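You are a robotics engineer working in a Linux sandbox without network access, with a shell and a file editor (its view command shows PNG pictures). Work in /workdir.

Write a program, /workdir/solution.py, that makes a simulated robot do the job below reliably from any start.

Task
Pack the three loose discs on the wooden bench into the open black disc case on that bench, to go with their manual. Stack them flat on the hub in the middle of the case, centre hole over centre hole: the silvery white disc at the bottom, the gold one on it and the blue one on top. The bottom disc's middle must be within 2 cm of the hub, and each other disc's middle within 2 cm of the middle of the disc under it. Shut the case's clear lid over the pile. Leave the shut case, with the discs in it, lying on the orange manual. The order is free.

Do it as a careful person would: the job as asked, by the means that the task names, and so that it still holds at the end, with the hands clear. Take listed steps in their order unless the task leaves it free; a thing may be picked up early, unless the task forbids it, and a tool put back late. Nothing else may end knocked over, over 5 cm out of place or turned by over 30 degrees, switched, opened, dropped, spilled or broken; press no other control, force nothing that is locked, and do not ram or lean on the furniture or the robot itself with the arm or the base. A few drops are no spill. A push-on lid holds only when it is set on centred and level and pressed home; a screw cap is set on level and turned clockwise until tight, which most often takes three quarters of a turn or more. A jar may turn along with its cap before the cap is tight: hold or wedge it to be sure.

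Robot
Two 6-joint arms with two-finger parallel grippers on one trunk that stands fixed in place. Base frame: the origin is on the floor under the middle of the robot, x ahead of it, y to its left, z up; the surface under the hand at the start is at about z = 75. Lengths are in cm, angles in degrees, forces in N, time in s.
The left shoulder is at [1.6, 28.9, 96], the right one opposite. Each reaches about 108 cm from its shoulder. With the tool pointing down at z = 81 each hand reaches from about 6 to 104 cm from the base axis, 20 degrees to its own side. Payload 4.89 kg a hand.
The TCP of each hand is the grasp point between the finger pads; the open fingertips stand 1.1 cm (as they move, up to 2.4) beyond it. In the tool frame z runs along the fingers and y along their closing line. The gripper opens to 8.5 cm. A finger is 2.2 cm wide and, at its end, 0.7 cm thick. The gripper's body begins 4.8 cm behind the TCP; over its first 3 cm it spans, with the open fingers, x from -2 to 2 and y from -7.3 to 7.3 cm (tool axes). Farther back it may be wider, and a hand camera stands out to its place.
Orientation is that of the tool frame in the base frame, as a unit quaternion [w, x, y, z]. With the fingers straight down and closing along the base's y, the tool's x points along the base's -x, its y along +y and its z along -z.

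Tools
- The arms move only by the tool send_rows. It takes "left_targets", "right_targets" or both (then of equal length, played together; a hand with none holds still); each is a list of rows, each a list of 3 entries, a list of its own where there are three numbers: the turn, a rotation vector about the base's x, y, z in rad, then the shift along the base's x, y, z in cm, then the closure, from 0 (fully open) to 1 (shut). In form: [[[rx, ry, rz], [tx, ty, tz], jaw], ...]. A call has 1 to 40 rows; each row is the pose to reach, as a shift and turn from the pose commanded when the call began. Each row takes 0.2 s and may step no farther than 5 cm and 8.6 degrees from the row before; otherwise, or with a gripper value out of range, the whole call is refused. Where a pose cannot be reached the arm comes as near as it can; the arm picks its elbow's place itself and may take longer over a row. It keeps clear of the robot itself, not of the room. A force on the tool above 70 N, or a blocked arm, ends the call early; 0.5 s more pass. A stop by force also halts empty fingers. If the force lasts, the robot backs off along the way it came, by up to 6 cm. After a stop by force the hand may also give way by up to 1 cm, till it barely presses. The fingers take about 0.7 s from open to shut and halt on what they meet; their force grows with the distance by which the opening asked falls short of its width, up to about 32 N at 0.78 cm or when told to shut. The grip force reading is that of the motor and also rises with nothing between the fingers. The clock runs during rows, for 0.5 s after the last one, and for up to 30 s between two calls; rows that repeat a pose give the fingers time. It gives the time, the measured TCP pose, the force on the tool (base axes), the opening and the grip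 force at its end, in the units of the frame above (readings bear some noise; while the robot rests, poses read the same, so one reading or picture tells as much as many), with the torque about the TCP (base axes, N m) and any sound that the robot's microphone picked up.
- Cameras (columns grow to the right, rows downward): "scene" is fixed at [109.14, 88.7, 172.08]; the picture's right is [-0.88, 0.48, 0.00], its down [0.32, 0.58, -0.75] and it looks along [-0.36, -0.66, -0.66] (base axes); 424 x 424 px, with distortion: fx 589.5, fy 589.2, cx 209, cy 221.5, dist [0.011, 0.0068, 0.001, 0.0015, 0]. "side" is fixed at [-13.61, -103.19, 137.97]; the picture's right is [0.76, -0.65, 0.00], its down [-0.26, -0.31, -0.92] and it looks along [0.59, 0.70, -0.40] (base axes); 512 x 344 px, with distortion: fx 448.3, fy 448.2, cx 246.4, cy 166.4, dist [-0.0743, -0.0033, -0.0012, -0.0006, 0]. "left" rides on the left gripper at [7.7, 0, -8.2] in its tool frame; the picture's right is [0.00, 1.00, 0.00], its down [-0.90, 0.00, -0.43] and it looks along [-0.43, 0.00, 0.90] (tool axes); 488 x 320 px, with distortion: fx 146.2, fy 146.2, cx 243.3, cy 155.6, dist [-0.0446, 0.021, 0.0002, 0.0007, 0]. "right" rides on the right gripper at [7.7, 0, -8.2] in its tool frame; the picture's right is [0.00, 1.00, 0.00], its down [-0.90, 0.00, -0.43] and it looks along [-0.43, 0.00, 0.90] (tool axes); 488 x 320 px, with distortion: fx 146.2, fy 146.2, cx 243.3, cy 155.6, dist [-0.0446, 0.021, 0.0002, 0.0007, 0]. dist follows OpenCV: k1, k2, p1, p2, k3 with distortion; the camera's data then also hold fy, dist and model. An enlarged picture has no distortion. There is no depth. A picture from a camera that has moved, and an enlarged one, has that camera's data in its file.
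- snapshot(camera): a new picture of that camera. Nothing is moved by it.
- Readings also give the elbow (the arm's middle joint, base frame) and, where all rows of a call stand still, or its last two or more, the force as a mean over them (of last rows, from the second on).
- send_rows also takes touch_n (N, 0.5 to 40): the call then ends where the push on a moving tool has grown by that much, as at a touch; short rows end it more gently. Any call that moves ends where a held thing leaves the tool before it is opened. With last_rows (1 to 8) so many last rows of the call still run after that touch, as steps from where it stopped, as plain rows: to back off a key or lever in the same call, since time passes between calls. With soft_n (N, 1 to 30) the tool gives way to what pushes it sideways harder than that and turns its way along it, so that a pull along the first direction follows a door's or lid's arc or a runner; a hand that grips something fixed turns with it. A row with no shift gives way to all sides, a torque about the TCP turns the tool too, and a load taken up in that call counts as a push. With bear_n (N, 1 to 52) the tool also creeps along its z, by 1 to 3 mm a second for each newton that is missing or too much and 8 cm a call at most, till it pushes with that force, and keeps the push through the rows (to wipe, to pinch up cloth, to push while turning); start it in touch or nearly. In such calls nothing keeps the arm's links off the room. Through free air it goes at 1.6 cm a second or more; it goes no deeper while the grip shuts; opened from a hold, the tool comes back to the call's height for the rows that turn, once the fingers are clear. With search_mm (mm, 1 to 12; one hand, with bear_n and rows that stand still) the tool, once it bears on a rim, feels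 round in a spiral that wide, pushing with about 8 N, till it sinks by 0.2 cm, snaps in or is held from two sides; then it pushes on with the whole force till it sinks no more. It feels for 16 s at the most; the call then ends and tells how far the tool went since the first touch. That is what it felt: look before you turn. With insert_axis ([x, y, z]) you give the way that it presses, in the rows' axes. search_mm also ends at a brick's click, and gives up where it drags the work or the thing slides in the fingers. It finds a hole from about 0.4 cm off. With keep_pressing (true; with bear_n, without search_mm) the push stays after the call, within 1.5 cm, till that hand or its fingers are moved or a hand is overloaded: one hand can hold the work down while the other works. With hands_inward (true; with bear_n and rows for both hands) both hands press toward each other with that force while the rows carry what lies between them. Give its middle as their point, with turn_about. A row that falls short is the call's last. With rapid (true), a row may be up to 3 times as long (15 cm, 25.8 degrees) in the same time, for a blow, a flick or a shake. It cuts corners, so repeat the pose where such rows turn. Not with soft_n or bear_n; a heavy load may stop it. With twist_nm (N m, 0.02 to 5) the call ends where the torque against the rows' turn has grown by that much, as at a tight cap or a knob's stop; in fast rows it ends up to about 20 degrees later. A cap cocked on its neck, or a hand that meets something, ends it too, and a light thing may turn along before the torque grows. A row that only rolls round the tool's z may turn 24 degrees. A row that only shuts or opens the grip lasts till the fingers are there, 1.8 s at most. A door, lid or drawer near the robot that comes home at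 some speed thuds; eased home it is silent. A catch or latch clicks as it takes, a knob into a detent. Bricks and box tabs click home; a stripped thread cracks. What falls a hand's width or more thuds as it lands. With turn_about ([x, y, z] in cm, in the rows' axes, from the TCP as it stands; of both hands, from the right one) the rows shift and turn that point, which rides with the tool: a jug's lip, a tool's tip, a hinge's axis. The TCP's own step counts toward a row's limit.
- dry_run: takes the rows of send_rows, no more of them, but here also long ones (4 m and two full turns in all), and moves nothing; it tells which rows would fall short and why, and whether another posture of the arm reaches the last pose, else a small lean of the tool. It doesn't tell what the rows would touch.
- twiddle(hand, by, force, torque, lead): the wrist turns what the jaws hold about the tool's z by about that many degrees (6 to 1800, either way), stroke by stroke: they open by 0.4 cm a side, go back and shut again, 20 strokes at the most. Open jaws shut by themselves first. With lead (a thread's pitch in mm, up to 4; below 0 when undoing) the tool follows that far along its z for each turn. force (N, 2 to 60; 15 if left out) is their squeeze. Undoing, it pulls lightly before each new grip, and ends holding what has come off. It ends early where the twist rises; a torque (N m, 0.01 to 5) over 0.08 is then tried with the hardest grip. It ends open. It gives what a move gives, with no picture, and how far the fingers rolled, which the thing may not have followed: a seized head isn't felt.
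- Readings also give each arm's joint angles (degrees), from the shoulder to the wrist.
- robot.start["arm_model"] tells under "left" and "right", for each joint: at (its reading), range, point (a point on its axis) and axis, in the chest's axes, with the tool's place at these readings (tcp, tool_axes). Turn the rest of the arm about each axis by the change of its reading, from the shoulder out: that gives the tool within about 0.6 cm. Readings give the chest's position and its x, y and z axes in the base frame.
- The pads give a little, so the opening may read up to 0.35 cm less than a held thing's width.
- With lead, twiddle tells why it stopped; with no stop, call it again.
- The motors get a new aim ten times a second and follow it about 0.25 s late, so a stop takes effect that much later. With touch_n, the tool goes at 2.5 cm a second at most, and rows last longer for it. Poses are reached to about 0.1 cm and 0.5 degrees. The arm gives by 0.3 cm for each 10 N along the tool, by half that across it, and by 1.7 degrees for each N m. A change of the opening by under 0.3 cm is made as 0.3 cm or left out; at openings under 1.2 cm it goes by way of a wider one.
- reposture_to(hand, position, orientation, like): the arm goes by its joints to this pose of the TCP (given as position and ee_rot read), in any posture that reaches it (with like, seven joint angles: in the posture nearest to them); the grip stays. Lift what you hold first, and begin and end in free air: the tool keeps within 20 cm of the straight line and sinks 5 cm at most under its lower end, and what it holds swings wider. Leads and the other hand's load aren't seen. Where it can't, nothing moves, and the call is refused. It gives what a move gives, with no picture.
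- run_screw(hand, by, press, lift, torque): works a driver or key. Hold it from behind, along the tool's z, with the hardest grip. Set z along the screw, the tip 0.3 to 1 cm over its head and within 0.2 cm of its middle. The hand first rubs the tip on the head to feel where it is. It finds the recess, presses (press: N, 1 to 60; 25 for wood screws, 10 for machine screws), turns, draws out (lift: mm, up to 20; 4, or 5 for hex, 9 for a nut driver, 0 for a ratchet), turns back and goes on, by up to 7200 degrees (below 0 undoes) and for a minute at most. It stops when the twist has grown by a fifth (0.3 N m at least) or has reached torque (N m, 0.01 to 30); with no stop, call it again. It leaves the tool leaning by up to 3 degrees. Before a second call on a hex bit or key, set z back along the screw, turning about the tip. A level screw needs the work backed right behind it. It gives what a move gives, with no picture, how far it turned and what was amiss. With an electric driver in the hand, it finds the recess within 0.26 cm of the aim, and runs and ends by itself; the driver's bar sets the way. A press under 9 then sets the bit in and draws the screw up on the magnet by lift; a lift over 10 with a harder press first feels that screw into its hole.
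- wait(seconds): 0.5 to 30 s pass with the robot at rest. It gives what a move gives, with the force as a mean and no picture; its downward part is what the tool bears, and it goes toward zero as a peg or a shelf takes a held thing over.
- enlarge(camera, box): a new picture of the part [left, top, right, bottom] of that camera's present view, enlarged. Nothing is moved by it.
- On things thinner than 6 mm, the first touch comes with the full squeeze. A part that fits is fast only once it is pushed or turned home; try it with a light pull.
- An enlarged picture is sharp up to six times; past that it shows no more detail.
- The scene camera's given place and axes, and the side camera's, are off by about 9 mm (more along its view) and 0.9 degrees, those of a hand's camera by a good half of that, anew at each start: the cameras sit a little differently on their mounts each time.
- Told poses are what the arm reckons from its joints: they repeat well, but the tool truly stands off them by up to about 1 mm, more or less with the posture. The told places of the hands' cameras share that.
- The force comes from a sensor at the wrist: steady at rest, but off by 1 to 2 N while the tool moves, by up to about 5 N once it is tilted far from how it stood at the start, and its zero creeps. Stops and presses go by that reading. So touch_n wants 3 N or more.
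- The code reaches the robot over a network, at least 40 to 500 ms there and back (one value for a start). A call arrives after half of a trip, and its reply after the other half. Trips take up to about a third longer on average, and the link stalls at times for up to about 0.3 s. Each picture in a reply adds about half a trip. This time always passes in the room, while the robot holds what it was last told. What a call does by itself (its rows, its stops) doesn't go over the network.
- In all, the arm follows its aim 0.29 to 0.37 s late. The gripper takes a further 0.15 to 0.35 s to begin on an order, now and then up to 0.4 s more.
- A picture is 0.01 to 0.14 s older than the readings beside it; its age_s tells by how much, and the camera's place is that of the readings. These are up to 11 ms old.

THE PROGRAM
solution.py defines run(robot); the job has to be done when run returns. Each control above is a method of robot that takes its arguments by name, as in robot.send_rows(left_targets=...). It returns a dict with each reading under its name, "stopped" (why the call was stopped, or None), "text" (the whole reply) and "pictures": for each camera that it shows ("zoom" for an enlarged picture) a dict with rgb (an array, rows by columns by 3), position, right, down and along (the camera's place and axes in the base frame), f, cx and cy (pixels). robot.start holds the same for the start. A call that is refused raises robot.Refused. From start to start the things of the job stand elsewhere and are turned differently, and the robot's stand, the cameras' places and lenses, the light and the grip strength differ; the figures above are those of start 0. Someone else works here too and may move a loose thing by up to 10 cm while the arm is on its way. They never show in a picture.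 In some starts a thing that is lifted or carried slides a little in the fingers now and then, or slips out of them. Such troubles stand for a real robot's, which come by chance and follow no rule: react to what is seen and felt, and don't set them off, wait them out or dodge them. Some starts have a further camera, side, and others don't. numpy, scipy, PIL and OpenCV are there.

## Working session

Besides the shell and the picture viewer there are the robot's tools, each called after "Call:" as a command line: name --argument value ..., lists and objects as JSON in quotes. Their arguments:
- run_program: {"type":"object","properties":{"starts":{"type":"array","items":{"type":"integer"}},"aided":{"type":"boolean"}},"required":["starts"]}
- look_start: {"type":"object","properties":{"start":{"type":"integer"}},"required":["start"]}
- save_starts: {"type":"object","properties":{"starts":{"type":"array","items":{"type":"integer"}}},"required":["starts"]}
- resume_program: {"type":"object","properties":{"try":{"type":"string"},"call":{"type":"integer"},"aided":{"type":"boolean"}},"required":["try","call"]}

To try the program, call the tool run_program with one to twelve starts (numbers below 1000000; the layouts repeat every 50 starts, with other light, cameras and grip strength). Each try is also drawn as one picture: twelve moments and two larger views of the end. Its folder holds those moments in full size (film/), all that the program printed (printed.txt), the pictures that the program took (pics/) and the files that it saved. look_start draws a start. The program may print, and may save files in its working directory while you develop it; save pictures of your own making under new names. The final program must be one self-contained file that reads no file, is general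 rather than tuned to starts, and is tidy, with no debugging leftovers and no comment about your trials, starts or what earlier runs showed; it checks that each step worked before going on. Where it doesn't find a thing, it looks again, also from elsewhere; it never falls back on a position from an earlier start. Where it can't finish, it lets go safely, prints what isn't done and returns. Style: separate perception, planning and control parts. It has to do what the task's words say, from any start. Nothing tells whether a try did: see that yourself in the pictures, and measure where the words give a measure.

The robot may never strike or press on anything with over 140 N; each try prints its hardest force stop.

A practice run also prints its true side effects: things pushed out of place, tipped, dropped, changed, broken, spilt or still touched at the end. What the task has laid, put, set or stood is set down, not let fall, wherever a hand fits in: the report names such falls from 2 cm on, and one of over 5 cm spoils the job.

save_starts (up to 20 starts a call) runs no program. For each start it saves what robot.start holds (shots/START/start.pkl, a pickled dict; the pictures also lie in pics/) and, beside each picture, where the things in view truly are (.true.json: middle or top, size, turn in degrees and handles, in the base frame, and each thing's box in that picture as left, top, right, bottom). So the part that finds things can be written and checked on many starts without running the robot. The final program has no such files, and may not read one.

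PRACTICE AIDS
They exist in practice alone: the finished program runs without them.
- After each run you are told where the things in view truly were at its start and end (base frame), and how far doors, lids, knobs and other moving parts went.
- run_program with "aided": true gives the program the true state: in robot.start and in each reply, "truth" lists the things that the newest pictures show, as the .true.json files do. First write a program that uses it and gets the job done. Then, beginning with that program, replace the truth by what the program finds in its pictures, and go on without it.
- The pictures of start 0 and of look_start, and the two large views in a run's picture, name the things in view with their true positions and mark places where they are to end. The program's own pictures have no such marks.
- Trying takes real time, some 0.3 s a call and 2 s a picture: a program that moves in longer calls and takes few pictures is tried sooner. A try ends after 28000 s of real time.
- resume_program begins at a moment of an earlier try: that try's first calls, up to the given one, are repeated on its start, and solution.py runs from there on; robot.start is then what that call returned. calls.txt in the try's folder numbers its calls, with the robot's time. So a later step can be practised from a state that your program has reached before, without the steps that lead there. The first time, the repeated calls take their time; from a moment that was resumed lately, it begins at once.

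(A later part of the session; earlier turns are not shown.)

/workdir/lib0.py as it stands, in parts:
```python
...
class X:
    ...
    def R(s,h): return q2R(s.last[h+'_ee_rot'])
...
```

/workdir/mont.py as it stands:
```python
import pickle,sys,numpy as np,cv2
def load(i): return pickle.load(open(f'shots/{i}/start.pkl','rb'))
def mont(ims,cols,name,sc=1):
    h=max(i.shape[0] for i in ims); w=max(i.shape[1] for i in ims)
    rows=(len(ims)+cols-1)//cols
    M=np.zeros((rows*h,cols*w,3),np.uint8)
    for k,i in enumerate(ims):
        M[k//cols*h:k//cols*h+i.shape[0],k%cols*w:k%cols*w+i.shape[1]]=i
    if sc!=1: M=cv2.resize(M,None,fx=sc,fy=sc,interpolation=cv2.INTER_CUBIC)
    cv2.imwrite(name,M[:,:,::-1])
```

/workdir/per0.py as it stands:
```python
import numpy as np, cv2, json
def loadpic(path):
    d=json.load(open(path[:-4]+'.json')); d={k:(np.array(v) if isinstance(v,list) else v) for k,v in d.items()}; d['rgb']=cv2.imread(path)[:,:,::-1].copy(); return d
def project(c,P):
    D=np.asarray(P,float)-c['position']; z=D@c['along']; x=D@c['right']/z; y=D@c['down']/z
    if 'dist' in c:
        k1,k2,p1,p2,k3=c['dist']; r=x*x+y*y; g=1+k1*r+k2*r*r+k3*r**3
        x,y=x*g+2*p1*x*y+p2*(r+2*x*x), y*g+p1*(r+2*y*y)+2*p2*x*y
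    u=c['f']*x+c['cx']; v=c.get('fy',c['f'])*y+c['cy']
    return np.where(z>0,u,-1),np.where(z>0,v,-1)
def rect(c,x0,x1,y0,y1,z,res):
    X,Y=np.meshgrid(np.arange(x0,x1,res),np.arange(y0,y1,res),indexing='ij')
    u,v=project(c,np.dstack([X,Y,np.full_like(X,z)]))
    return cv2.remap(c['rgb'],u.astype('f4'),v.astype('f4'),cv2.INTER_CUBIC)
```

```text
truly, at the end (base frame, cm): blank silver disc middle [73.1, -1.8, 75.1], turned 93.0 degrees; silver disc case top [70.9, -24.2, 75.4], turned 112.0 degrees; blank gold disc middle [69.4, 17.2, 75.1], turned -3.0 degrees; library disc middle [75.4, 34.9, 75.1], turned 133.0 degrees; silver disc case lid middle [73.2, -31.6, 82.6], turned to 100.0 degrees (shut 0.0, open 120.0); silver disc case middle [71.1, -24.7, 75.4], turned 107.0 degrees; manual middle [65.7, -50.0, 75.8], turned -90.0 degrees; rechargeable battery middle [91.0, -37.5, 75.7], turned -85.0 degrees; battery charger middle [94.7, -46.0, 76.4], turned -90.0 degrees; trinket dish middle [95.0, -57.0, 76.2], turned -90.0 degrees; rechargeable battery middle [95.0, -37.5, 75.7], turned -97.0 degrees; metronome arm middle [104.0, -57.5, 88.5], turned to 0.0 degrees (shut 0.0, open 35.0); top c piano key middle [94.2, -27.3, 78.0], turned to -0.0 degrees (shut 0.0, open 4.0); high b piano key middle [93.8, -25.2, 78.0], turned to -0.0 degrees (shut 0.0, open 4.0); high a piano key middle [93.2, -22.9, 78.0], turned to -0.0 degrees (shut 0.0, open 4.0); high a sharp piano key middle [96.6, -24.0, 78.6], turned to -0.0 degrees (shut 0.0, open 4.0)
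truly, parts that move: silver disc case lid turns from 0 (shut) to 120 (open) degrees: 100 at the start, 100 to 100 on the way, 100 at the end; tape rewind key slides from 0 (shut) to 4 (open) mm: -0 at the start, -0 to -0 on the way, -0 at the end; tape play key slides from 0 (shut) to 4 (open) mm: -0 at the start, -0 to -0 on the way, -0 at the end; main fader slides from 0 (shut) to 60 (open) mm: 0 at the start, 0 to 0 on the way, 0 at the end; tape stop key slides from 0 (shut) to 4 (open) mm: -0 at the start, -0 to -0 on the way, -0 at the end; tape volume knob turns from 0 (shut) to 270 (open) degrees: 135 at the start, 135 to 135 on the way, 135 at the end; tape fader slides from 0 (shut) to 60 (open) mm: 0 at the start, 0 to 0 on the way, 0 at the end; aux fader slides from 0 (shut) to 60 (open) mm: 0 at the start, 0 to 0 on the way, 0 at the end
[0.04, 0.01, 0.0] w 8.51 g 0.0 J [3.0, 25.5, 0.0, 72.1, 97.7, 89.9, 3.0] STOP None []
go 1.1s right t 5.7 p [72.42, -25.0, 105.0] q [0.0, -0.001, 1.0, -0.001] F [-0.2, 0.2, 0.0] M [-0.03, -0.03, 0.01] w 8.51 g 0.0 J [3.1, 25.6, 0.0, 71.9, 97.5, 90.1, 3.0] STOP None []
go 1.4s right t 8.2 p [61.4, -39.97, 104.98] q [0.001, -0.001, 1.0, -0.001] F [0.1, -0.1, -0.2] M [0.02, 0.02, 0.02] w 8.51 g 0.0 J [-11.9, 7.5, 0.0, 95.7, 103.4, 90.1, -12.0] STOP None []
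go 1.9s left t 11.3 p [70.25, 14.3, 98.02] q [-0.002, 0.608, 0.794, 0.003] F [0.1, 0.2, 0.1] M [-0.03, 0.01, 0.0] w 8.51 g 0.1 J [12.4, 29.7, 0.0, 76.2, 105.8, 90.4, -62.5] STOP None []
go 1.9s left t 14.7 p [72.37, 17.21, 94.01] q [0.002, 0.0, 1.0, -0.002] F [-0.1, -0.4, 0.0] M [0.05, -0.03, 0.02] w 8.51 g 0.0 J [9.5, 32.3, 0.0, 78.2, 110.8, 89.8, 9.5] STOP None []
go 2.3s left t 18.5 p [70.12, 20.14, 98.05] q [0.0, -0.609, 0.793, -0.001] F [0.4, -0.4, -0.1] M [0.05, 0.05, 0.0] w 8.51 g 0.0 J [7.4, 26.6, 0.0, 81.0, 107.6, 90.0, 82.5] STOP None []
go 2.3s left t 22.0 p [58.46, 44.97, 104.96] q [-0.001, 0.0, 1.0, 0.002] F [0.6, -0.2, -0.1] M [0.04, 0.06, 0.0] w 8.51 g 0.0 J [-17.9, 3.7, 0.0, 99.9, 103.6, 90.2, -18.0] STOP None []
go 2.2s right t 25.2 p [73.78, -4.71, 98.03] q [-0.001, 0.608, 0.794, 0.001] F [-0.2, -0.5, -0.1] M [0.07, -0.03, 0.03] w 8.51 g 0.1 J [18.8, 40.3, 0.0, 58.9, 99.2, 89.8, 93.7] STOP None []
go 2.0s right t 28.6 p [76.19, -1.79, 94.0] q [-0.001, 0.003, 1.0, 0.001] F [0.2, -0.6, 0.0] M [0.07, 0.01, 0.02] w 8.51 g 0.1 J [20.2, 47.2, 0.0, 52.6, 99.8, 89.9, 20.6] STOP None []
go 2.3s right t 32.5 p [73.81, 1.1, 97.97] q [0.0, -0.609, 0.793, 0.0] F [0.0, -0.6, -0.7] M [0.09, -0.01, 0.01] w 8.51 g 0.0 J [22.8, 45.3, 0.0, 50.1, 95.4, 90.0, -52.1] STOP None []
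go 1.3s right t 36.0 p [74.16, -24.76, 95.01] q [0.001, -0.002, 1.0, 0.001] F [-0.3, -0.1, 0.2] M [0.01, -0.03, 0.01] w 8.51 g 0.0 J [3.2, 31.2, 0.0, 78.4, 109.7, 89.9, 3.0] STOP None []
go 2.0s right t 39.8 p [71.96, -27.55, 95.07] q [0.0, 0.597, 0.802, 0.0] F [0.2, -0.2, -0.7] M [0.05, 0.03, -0.01] w 8.51 g 0.1 J [0.9, 27.6, 0.0, 83.9, 111.6, 90.0, 74.2] STOP None []
go 1.7s right t 42.6 p [73.48, -26.43, 94.94] q [0.0, 0.311, 0.95, -0.001] F [-0.1, -0.2, 0.1] M [0.03, -0.02, 0.01] w 8.51 g 0.3 J [1.8, 30.0, 0.0, 80.4, 110.4, 90.0, 38.0] STOP None []
go 1.8s right t 45.9 p [68.75, -50.0, 95.03] q [0.0, 0.002, 1.0, 0.003] F [0.0, -0.3, -0.1] M [0.05, 0.02, 0.01] w 8.51 g 0.3 J [-19.6, 22.3, 0.0, 91.9, 114.1, 89.7, -19.4] STOP None []

start 10: the program ran to its end; ended at 48 s after 33 calls; force stops 0; side effects: none; picture: runs/011_start10/film.png
truly, at the start (base frame, cm): blank silver disc middle [70.0, 4.5, 75.1], turned -130.0 degrees; silver disc case top [69.9, -15.4, 75.4], turned -11.0 degrees; blank gold disc middle [71.9, 24.6, 75.1], turned -57.0 degrees; library disc middle [67.2, 49.1, 75.1], turned -144.0 degrees; silver disc case lid middle [62.5, -13.2, 82.6], turned to 100.0 degrees (shut 0.0, open 120.0); silver disc case middle [69.4, -15.2, 75.4], turned -16.0 degrees; manual middle [60.7, -45.0, 75.8], turned -90.0 degrees; tape volume knob middle [83.5, 18.3, 77.9], turned to 135.0 degrees (shut 0.0, open 270.0); tape play key middle [86.3, 23.5, 80.2], slid to -0.0 (shut 0.0, open 0.4); rechargeable battery middle [86.0, -32.5, 75.7], turned -85.0 degrees; tape rewind key middle [86.3, 27.7, 80.2], slid to -0.0 (shut 0.0, open 0.4); tape stop key middle [86.3, 19.3, 80.2], slid to -0.0 (shut 0.0, open 0.4); top c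 piano key middle [89.2, -22.3, 78.0], turned to -0.0 degrees (shut 0.0, open 4.0); high b piano key middle [88.8, -20.2, 78.0], turned to -0.0 degrees (shut 0.0, open 4.0); high a piano key middle [88.2, -17.9, 78.0], turned to -0.0 degrees (shut 0.0, open 4.0); high g piano key middle [88.2, -15.7, 78.0], turned to -0.0 degrees (shut 0.0, open 4.0)
truly, at the end (base frame, cm): blank silver disc middle [70.0, 4.5, 75.1], turned -130.0 degrees; silver disc case top [69.9, -15.4, 75.4], turned -11.0 degrees; blank gold disc middle [71.9, 24.6, 75.1], turned -57.0 degrees; library disc middle [67.2, 49.1, 75.1], turned -144.0 degrees; silver disc case lid middle [62.5, -13.2, 82.6], turned to 100.0 degrees (shut 0.0, open 120.0); silver disc case middle [69.4, -15.2, 75.4], turned -16.0 degrees; manual middle [60.7, -45.0, 75.8], turned -90.0 degrees; rechargeable battery middle [86.0, -32.5, 75.7], turned -85.0 degrees; battery charger middle [89.7, -41.0, 76.4], turned -90.0 degrees; trinket dish middle [90.0, -52.0, 76.2], turned -90.0 degrees; rechargeable battery middle [90.0, -32.5, 75.7], turned -97.0 degrees; metronome arm middle [99.0, -52.5, 88.5], turned to 0.0 degrees (shut 0.0, open 35.0); top c piano key middle [89.2, -22.3, 78.0], turned to -0.0 degrees (shut 0.0, open 4.0); high b piano key middle [88.8, -20.2, 78.0], turned to -0.0 degrees (shut 0.0, open 4.0); high a piano key middle [88.2, -17.9, 78.0], turned to -0.0 degrees (shut 0.0, open 4.0); tape fader middle [86.7, 43.0, 80.2], slid to 0.0 (shut 0.0, open 6.0)
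truly, parts that move: silver disc case lid turns from 0 (shut) to 120 (open) degrees: 100 at the start, 100 to 100 on the way, 100 at the end; tape volume knob turns from 0 (shut) to 270 (open) degrees: 135 at the start, 135 to 135 on the way, 135 at the end; tape play key slides from 0 (shut) to 4 (open) mm: -0 at the start, -0 to -0 on the way, -0 at the end; tape rewind key slides from 0 (shut) to 4 (open) mm: -0 at the start, -0 to -0 on the way, -0 at the end; tape stop key slides from 0 (shut) to 4 (open) mm: -0 at the start, -0 to -0 on the way, -0 at the end; top c piano key turns from 0 (shut) to 4 (open) degrees: -0 at the start, -0 to -0 on the way, -0 at the end; high b piano key turns from 0 (shut) to 4 (open) degrees: -0 at the start, -0 to -0 on the way, -0 at the end; high a piano key turns from 0 (shut) to 4 (open) degrees: -0 at the start, -0 to -0 on the way, -0 at the end
0.01] w 8.51 g 0.1 J [3.3, 18.9, 0.0, 81.5, 100.3, 90.0, 3.3] STOP None []
go 0.7s right t 3.7 p [67.37, -24.93, 104.97] q [-0.001, -0.001, 1.0, -0.001] F [-0.2, -0.5, 0.5] M [0.08, -0.04, 0.0] w 8.51 g 0.0 J [3.4, 18.9, 0.0, 81.4, 100.2, 90.1, 3.4] STOP None []
go 1.3s right t 6.1 p [56.38, -40.06, 104.99] q [0.0, 0.0, 1.0, 0.0] F [0.5, -0.2, 0.3] M [0.02, 0.08, -0.01] w 8.51 g 0.0 J [-13.2, 0.7, 0.0, 103.0, 103.8, 90.0, -13.2] STOP None []
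go 1.9s left t 9.2 p [72.74, 21.72, 98.04] q [-0.002, 0.608, 0.794, -0.001] F [-0.2, 0.1, 0.0] M [-0.03, -0.02, 0.01] w 8.51 g 0.1 J [5.8, 29.4, 0.0, 76.5, 105.7, 90.0, -69.1] STOP None []
go 1.9s left t 12.7 p [74.88, 24.65, 93.98] q [0.0, 0.001, 1.0, 0.001] F [-0.2, -0.2, -0.1] M [0.02, -0.05, 0.02] w 8.51 g 0.1 J [3.3, 32.8, 0.0, 77.4, 110.2, 90.1, 3.2] STOP None []
go 2.0s left t 16.4 p [72.64, 27.45, 98.0] q [0.003, -0.609, 0.793, 0.0] F [0.2, -0.3, -0.3] M [0.04, 0.01, -0.02] w 8.51 g 0.1 J [1.0, 27.1, 0.0, 80.2, 107.5, 90.1, 76.0] STOP None []
go 1.8s left t 19.8 p [53.45, 44.98, 105.03] q [0.001, 0.002, 1.0, 0.001] F [0.5, -0.5, -0.4] M [0.07, 0.06, 0.01] w 8.51 g 0.0 J [-19.9, -3.4, 0.0, 107.0, 103.7, 90.1, -20.1] STOP None []
go 2.1s right t 23.3 p [70.8, 1.6, 98.05] q [0.0, 0.608, 0.794, 0.0] F [0.3, 0.0, 0.5] M [0.0, 0.04, -0.02] w 8.51 g 0.0 J [24.1, 41.5, 0.0, 56.7, 98.2, 90.0, 99.0] STOP None []
go 1.6s right t 26.6 p [72.96, 4.46, 93.98] q [-0.001, 0.0, 1.0, -0.001] F [0.0, -0.2, 0.7] M [0.05, 0.02, -0.01] w 8.51 g 0.0 J [25.3, 48.3, 0.0, 50.5, 98.7, 90.1, 25.4] STOP None []
go 1.9s right t 30.4 p [70.81, 7.4, 98.02] q [0.001, -0.608, 0.794, 0.0] F [0.1, -0.4, -0.1] M [0.05, 0.0, -0.02] w 8.51 g 0.1 J [27.9, 47.3, 0.0, 46.6, 94.0, 90.0, -47.0] STOP None []
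go 2.1s right t 33.8 p [72.39, -15.16, 95.04] q [-0.001, -0.001, 1.0, 0.003] F [-0.1, 0.1, -0.7] M [0.0, 0.02, -0.04] w 8.51 g 0.0 J [11.1, 33.0, 0.0, 75.4, 108.4, 89.7, 11.0] STOP None []
go 3.3s right t 39.7 p [66.56, -14.37, 94.94] q [-0.001, 0.99, -0.14, -0.002] F [-0.1, -0.1, 0.4] M [0.02, 0.0, 0.0] w 8.51 g 0.0 J [12.8, 26.5, 0.0, 85.8, 112.2, 89.8, -151.0] STOP None []
go 2.5s right t 43.6 p [69.82, -12.26, 95.0] q [0.001, -0.657, 0.754, 0.001] F [-0.3, 0.0, -0.1] M [0.01, -0.03, -0.01] w 8.51 g 0.0 J [14.0, 31.4, 0.0, 78.1, 109.5, 89.9, -68.1] STOP None []
go 2.4s right t 47.6 p [63.61, -45.01, 94.96] q [-0.003, 0.003, 1.0, 0.002] F [0.5, 0.4, 0.3] M [-0.03, 0.1, -0.01] w 8.51 g 0.1 J [-16.5, 15.4, 0.0, 101.5, 116.6, 89.8, -16.2] STOP None []

start 11: the program ran to its end; ended at 53 s after 33 calls; force stops 0; side effects: none; picture: runs/011_start11/film.png
truly, at the start (base frame, cm): blank silver disc middle [73.6, 4.4, 75.1], turned -63.0 degrees; silver disc case top [64.4, -12.5, 75.4], turned 173.0 degrees; blank gold disc middle [72.1, 21.6, 75.1], turned 12.0 degrees; library disc middle [63.5, 46.4, 75.1], turned -145.0 degrees; silver disc case lid middle [72.0, -14.1, 82.6], turned to 100.0 degrees (shut 0.0, open 120.0); silver disc case middle [64.9, -12.6, 75.4], turned 168.0 degrees; manual middle [60.7, -50.0, 75.8], turned -90.0 degrees; tape volume knob middle [83.5, 13.3, 77.9], turned to 135.0 degrees (shut 0.0, open 270.0); tape stop key middle [86.3, 14.3, 80.2], slid to -0.0 (shut 0.0, open 0.4); tape play key middle [86.3, 18.5, 80.2], slid to -0.0 (shut 0.0, open 0.4); rechargeable battery middle [86.0, -37.5, 75.7], turned -85.0 degrees; tape rewind key middle [86.3, 22.7, 80.2], slid to -0.0 (shut 0.0, open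 0.4); top c piano key middle [89.2, -27.3, 78.0], turned to -0.0 degrees (shut 0.0, open 4.0); high b piano key middle [88.8, -25.2, 78.0], turned to -0.0 degrees (shut 0.0, open 4.0); high a piano key middle [88.2, -22.9, 78.0], turned to -0.0 degrees (shut 0.0, open 4.0); high g piano key middle [88.2, -20.7, 78.0], turned to -0.0 degrees (shut 0.0, open 4.0)
truly, at the end (base frame, cm): blank silver disc middle [73.6, 4.4, 75.1], turned -63.0 degrees; silver disc case top [64.4, -12.5, 75.4], turned 173.0 degrees; blank gold disc middle [72.1, 21.6, 75.1], turned 12.0 degrees; library disc middle [63.5, 46.4, 75.1], turned -145.0 degrees; silver disc case lid middle [72.0, -14.1, 82.6], turned to 100.0 degrees (shut 0.0, open 120.0); silver disc case middle [64.9, -12.6, 75.4], turned 168.0 degrees; manual middle [60.7, -50.0, 75.8], turned -90.0 degrees; rechargeable battery middle [86.0, -37.5, 75.7], turned -85.0 degrees; battery charger middle [89.7, -46.0, 76.4], turned -90.0 degrees; trinket dish middle [90.0, -57.0, 76.2], turned -90.0 degrees; rechargeable battery middle [90.0, -37.5, 75.7], turned -97.0 degrees; metronome arm middle [99.0, -57.5, 88.5], turned to 0.0 degrees (shut 0.0, open 35.0); top c piano key middle [89.2, -27.3, 78.0], turned to -0.0 degrees (shut 0.0, open 4.0); high b piano key middle [88.8, -25.2, 78.0], turned to -0.0 degrees (shut 0.0, open 4.0); high a piano key middle [88.2, -22.9, 78.0], turned to -0.0 degrees (shut 0.0, open 4.0); mic fader middle [86.7, 47.2, 80.2], slid to 0.0 (shut 0.0, open 6.0)
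truly, parts that move: silver disc case lid turns from 0 (shut) to 120 (open) degrees: 100 at the start, 100 to 100 on the way, 100 at the end; tape volume knob turns from 0 (shut) to 270 (open) degrees: 135 at the start, 135 to 135 on the way, 135 at the end; tape stop key slides from 0 (shut) to 4 (open) mm: -0 at the start, -0 to -0 on the way, -0 at the end; tape play key slides from 0 (shut) to 4 (open) mm: -0 at the start, -0 to -0 on the way, -0 at the end; tape rewind key slides from 0 (shut) to 4 (open) mm: -0 at the start, -0 to -0 on the way, -0 at the end; top c piano key turns from 0 (shut) to 4 (open) degrees: -0 at the start, -0 to -0 on the way, -0 at the end; high b piano key turns from 0 (shut) to 4 (open) degrees: -0 at the start, -0 to -0 on the way, -0 at the end; high a piano key turns from 0 (shut) to 4 (open) degrees: -0 at the start, -0 to -0 on the way, -0 at the end
1, 0.05, 0.02] w 8.53 g 0.0 J [3.3, 18.8, 0.0, 81.6, 100.3, 90.0, 3.3] STOP None []
go 1.4s right t 5.5 p [67.39, -25.0, 104.96] q [0.0, -0.002, 1.0, 0.0] F [0.2, -0.5, -0.4] M [0.06, 0.04, 0.01] w 8.53 g 0.0 J [3.3, 18.8, 0.0, 81.5, 100.3, 90.0, 3.2] STOP None []
go 1.7s right t 8.4 p [56.4, -39.99, 105.03] q [0.001, -0.002, 1.0, 0.0] F [1.5, 0.2, -0.1] M [-0.01, 0.21, 0.02] w 8.53 g 0.0 J [-13.1, 0.7, 0.0, 103.0, 103.8, 89.9, -13.3] STOP None []
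go 2.2s left t 11.7 p [72.87, 18.73, 97.95] q [0.0, 0.608, 0.794, -0.001] F [-0.2, 0.0, -0.2] M [0.02, 0.0, 0.01] w 8.53 g 0.0 J [8.3, 30.8, 0.0, 74.5, 105.2, 89.9, -66.6] STOP None []
go 1.6s left t 15.6 p [75.15, 21.58, 94.07] q [-0.001, -0.001, 1.0, -0.002] F [-0.2, -0.5, -0.1] M [0.07, -0.04, 0.0] w 8.53 g 0.1 J [5.7, 34.1, 0.0, 75.1, 109.1, 89.8, 5.7] STOP None []
go 2.9s left t 20.2 p [72.83, 24.51, 98.02] q [0.0, -0.609, 0.793, 0.001] F [-0.2, -0.6, -0.2] M [0.08, -0.03, 0.01] w 8.53 g 0.0 J [3.5, 28.4, 0.0, 78.1, 106.4, 90.0, 78.4] STOP None []
go 2.7s left t 24.2 p [53.43, 44.99, 104.99] q [-0.001, 0.003, 1.0, 0.001] F [0.4, -0.4, -0.1] M [0.08, 0.06, 0.0] w 8.53 g 0.0 J [-19.9, -3.3, 0.0, 106.9, 103.6, 90.1, -20.2] STOP None []
go 2.3s right t 27.9 p [74.38, 1.51, 97.99] q [-0.001, 0.611, 0.792, 0.002] F [0.8, 0.0, 0.0] M [0.01, 0.11, 0.01] w 8.53 g 0.1 J [22.9, 46.4, 0.0, 48.2, 94.8, 89.8, 98.2] STOP None []
go 2.3s right t 31.9 p [76.62, 4.38, 94.0] q [0.0, 0.0, 1.0, -0.001] F [0.0, 0.7, 0.1] M [-0.1, 0.0, 0.01] w 8.53 g 0.1 J [24.2, 53.9, 0.0, 40.2, 94.1, 90.1, 24.2] STOP None []
go 2.3s right t 36.5 p [74.39, 7.28, 98.01] q [0.002, -0.607, 0.795, 0.0] F [0.4, 0.3, 0.1] M [-0.03, 0.06, 0.01] w 8.53 g 0.1 J [26.6, 52.9, 0.0, 36.3, 89.5, 90.0, -48.2] STOP None []
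go 2.8s right t 40.4 p [67.87, -12.66, 95.01] q [0.001, -0.002, 1.0, 0.003] F [0.6, 1.1, 0.3] M [-0.15, 0.09, 0.0] w 8.53 g 0.1 J [14.0, 28.8, 0.0, 82.2, 111.2, 89.6, 13.8] STOP None []
go 1.3s right t 43.5 p [67.85, -13.13, 95.0] q [-0.001, 0.105, 0.994, -0.002] F [0.3, 0.8, -0.2] M [-0.11, 0.05, 0.0] w 8.53 g 0.0 J [13.8, 28.7, 0.0, 82.3, 110.8, 90.2, 25.8] STOP None []
go 0.9s right t 46.3 p [67.83, -12.9, 94.99] q [-0.001, 0.053, 0.999, -0.002] F [0.7, 0.2, -0.3] M [-0.03, 0.08, 0.01] w 8.53 g 0.1 J [14.0, 28.8, 0.0, 82.1, 110.7, 90.2, 20.1] STOP None []
go 2.2s right t 50.9 p [63.74, -50.03, 94.97] q [0.0, -0.003, 1.0, 0.001] F [0.4, 0.7, -0.5] M [-0.1, 0.06, 0.01] w 8.53 g 0.1 J [-21.2, 16.1, 0.0, 100.7, 116.7, 89.9, -21.6] STOP None []

start 12: the program ran to its end; ended at 41 s after 33 calls; force stops 0; side effects: none; picture: runs/011_start12/film.png
truly, at the start (base frame, cm): blank silver disc middle [79.3, 0.0, 75.1], turned 0.0 degrees; silver disc case top [68.6, -19.3, 75.4], turned -64.0 degrees; blank gold disc middle [67.1, 19.8, 75.1], turned -95.0 degrees; library disc middle [75.8, 44.0, 75.1], turned -133.0 degrees; silver disc case lid middle [65.8, -12.1, 82.6], turned to 100.1 degrees (shut 0.0, open 120.0); silver disc case middle [68.4, -18.8, 75.4], turned -69.0 degrees; manual middle [65.7, -45.0, 75.8], turned -90.0 degrees
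truly, at the end (base frame, cm): blank silver disc middle [79.3, 0.0, 75.1], turned 0.0 degrees; silver disc case top [68.6, -19.3, 75.4], turned -64.0 degrees; blank gold disc middle [67.1, 19.8, 75.1], turned -95.0 degrees; library disc middle [75.8, 44.0, 75.1], turned -133.0 degrees; silver disc case lid middle [65.8, -12.1, 82.6], turned to 100.1 degrees (shut 0.0, open 120.0); silver disc case middle [68.4, -18.8, 75.4], turned -69.0 degrees; manual middle [65.7, -45.0, 75.8], turned -90.0 degrees; front contact spring middle [93.9, -38.5, 77.3], slid to -0.0 (shut 0.0, open 0.4); rechargeable battery middle [91.0, -32.5, 75.7], turned -85.0 degrees; battery charger middle [94.7, -41.0, 76.4], turned -90.0 degrees; trinket dish middle [95.0, -52.0, 76.2], turned -90.0 degrees; rear contact spring middle [96.6, -38.5, 77.3], slid to -0.0 (shut 0.0, open 0.4); rechargeable battery middle [95.0, -32.5, 75.7], turned -97.0 degrees; metronome arm middle [104.0, -52.5, 88.5], turned to 0.0 degrees (shut 0.0, open 35.0); top c piano key middle [94.2, -22.3, 78.0], turned to -0.0 degrees (shut 0.0, open 4.0); high b piano key middle [93.8, -20.2, 78.0], turned to -0.0 degrees (shut 0.0, open 4.0)
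truly, parts that move: silver disc case lid turns from 0 (shut) to 120 (open) degrees: 100.1 at the start, 100.1 to 100.1 on the way, 100.1 at the end; tape play key slides from 0 (shut) to 4 (open) mm: -0 at the start, -0 to -0 on the way, -0 at the end; tape rewind key slides from 0 (shut) to 4 (open) mm: -0 at the start, -0 to -0 on the way, -0 at the end; tape stop key slides from 0 (shut) to 4 (open) mm: -0 at the start, -0 to -0 on the way, -0 at the end; main fader slides from 0 (shut) to 60 (open) mm: 0 at the start, 0 to 0 on the way, 0 at the end; tape fader slides from 0 (shut) to 60 (open) mm: 0 at the start, 0 to 0 on the way, 0 at the end; tape player lid turns from 0 (shut) to 90 (open) degrees: -0 at the start, -0 to -0 on the way, -0 at the end; low c piano key turns from 0 (shut) to 4 (open) degrees: -0 at the start, -0 to -0 on the way, -0 at the end
02, 0.0, 0.01] w 8.52 g 0.2 J [3.0, 25.6, 0.0, 72.0, 97.5, 90.0, 3.0] STOP None []
go 1.0s right t 4.6 p [72.39, -25.03, 105.01] q [0.0, 0.0, 1.0, 0.0] F [-0.7, -0.2, 0.1] M [0.04, -0.1, 0.0] w 8.52 g 0.1 J [3.0, 25.5, 0.0, 72.0, 97.5, 90.0, 3.1] STOP None []
go 1.2s right t 6.7 p [61.39, -39.99, 104.99] q [0.001, 0.001, 1.0, 0.001] F [0.2, -0.2, 0.1] M [0.04, 0.04, 0.01] w 8.52 g 0.2 J [-12.0, 7.5, 0.0, 95.6, 103.2, 89.9, -11.9] STOP None []
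go 1.8s left t 9.6 p [67.89, 16.9, 98.02] q [0.0, 0.608, 0.794, -0.002] F [-0.1, 0.0, 0.3] M [-0.01, -0.01, 0.01] w 8.52 g 0.1 J [10.4, 25.4, 0.0, 82.7, 107.9, 89.8, -64.4] STOP None []
go 2.0s left t 12.6 p [70.07, 19.79, 94.02] q [-0.003, 0.001, 1.0, 0.0] F [0.0, 0.0, 0.4] M [0.0, 0.0, 0.0] w 8.52 g 0.1 J [7.7, 28.7, 0.0, 83.8, 112.2, 90.0, 7.6] STOP None []
go 2.3s left t 15.8 p [67.93, 22.71, 98.0] q [0.0, -0.608, 0.794, 0.001] F [0.2, -0.2, 0.5] M [0.02, 0.03, -0.01] w 8.52 g 0.1 J [5.4, 22.8, 0.0, 86.4, 109.2, 90.0, 80.3] STOP None []
go 2.5s left t 18.9 p [58.36, 44.99, 104.94] q [0.002, -0.003, 1.0, 0.001] F [0.4, -0.3, 0.0] M [0.04, 0.05, -0.01] w 8.52 g 0.0 J [-18.1, 3.5, 0.0, 100.3, 104.0, 90.0, -17.7] STOP None []
go 2.4s right t 22.0 p [80.02, -2.96, 97.94] q [-0.001, 0.608, 0.794, 0.001] F [-0.1, -0.8, -0.2] M [0.11, -0.03, 0.01] w 8.52 g 0.0 J [18.6, 51.7, 0.0, 38.5, 90.3, 89.9, 93.4] STOP None []
go 1.6s right t 25.0 p [82.29, 0.01, 94.07] q [0.0, -0.001, 1.0, 0.001] F [-0.7, -0.9, 0.3] M [0.12, -0.11, 0.0] w 8.52 g 0.1 J [20.0, 60.1, 0.0, 28.3, 88.5, 89.9, 19.8] STOP None []
go 1.7s right t 28.2 p [80.16, 2.91, 97.98] q [0.002, -0.608, 0.794, 0.002] F [-0.3, -0.6, -0.4] M [0.09, -0.05, 0.0] w 8.52 g 0.0 J [22.2, 59.6, 0.0, 23.7, 83.4, 89.8, -52.6] STOP None []
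go 2.1s right t 31.3 p [71.37, -18.84, 95.03] q [0.001, 0.0, 1.0, 0.0] F [-0.3, 0.5, 0.0] M [-0.06, -0.03, 0.01] w 8.52 g 0.1 J [8.4, 30.0, 0.0, 80.3, 110.4, 90.0, 8.4] STOP None []
go 2.3s right t 35.3 p [67.29, -15.98, 94.98] q [0.0, 0.824, -0.567, 0.003] F [-0.3, -0.1, -0.5] M [0.03, -0.04, 0.0] w 8.52 g 0.1 J [11.5, 26.4, 0.0, 86.0, 112.6, 90.2, -99.4] STOP None []
go 1.5s right t 37.8 p [70.14, -16.3, 95.02] q [0.0, -0.464, 0.886, -0.001] F [-0.9, -0.4, -0.3] M [0.06, -0.12, 0.0] w 8.52 g 0.0 J [10.6, 29.7, 0.0, 80.8, 110.6, 90.0, -44.7] STOP None []
go 1.9s right t 40.6 p [68.68, -44.99, 94.98] q [-0.001, -0.002, 1.0, 0.001] F [-0.2, 0.4, -0.3] M [-0.06, -0.01, 0.01] w 8.52 g 0.1 J [-15.1, 21.7, 0.0, 92.9, 114.5, 89.9, -15.2] STOP None []
```

```bash
cd /workdir && ls runs/011_start1 && python3 - <<'E'
import pickle,numpy as np
from mont import *
from per0 import *
ims=[]
for i in range(1,13):
    L=pickle.load(open(f'runs/011_start{i}/log.pkl','rb'))
    for tag,h,c,T in L:
        if tag in('casez','caseaz'):
            t=T['silver disc case']; a=np.radians(t['yaw']); R=np.array([[np.cos(a),-np.sin(a)],[np.sin(a),np.cos(a)]])
            X,Y=np.meshgrid(np.arange(-9,9,.06),np.arange(-9,9,.06),indexing='ij')
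            P=np.dstack([X,Y])@R.T+t['centre'][:2]
            u,v=project(c,np.dstack([P,np.full_like(X,75.6)]))
            im=cv2.remap(c['rgb'],u.astype('f4'),v.astype('f4'),cv2.INTER_CUBIC)
            ims.append((255*(im/255.)**0.6).astype('u1'))
mont(ims,6,'v/a.png')
E
```

```text
calls.txt
film
film.png
log.pkl
pics
printed.txt
solution.py
```

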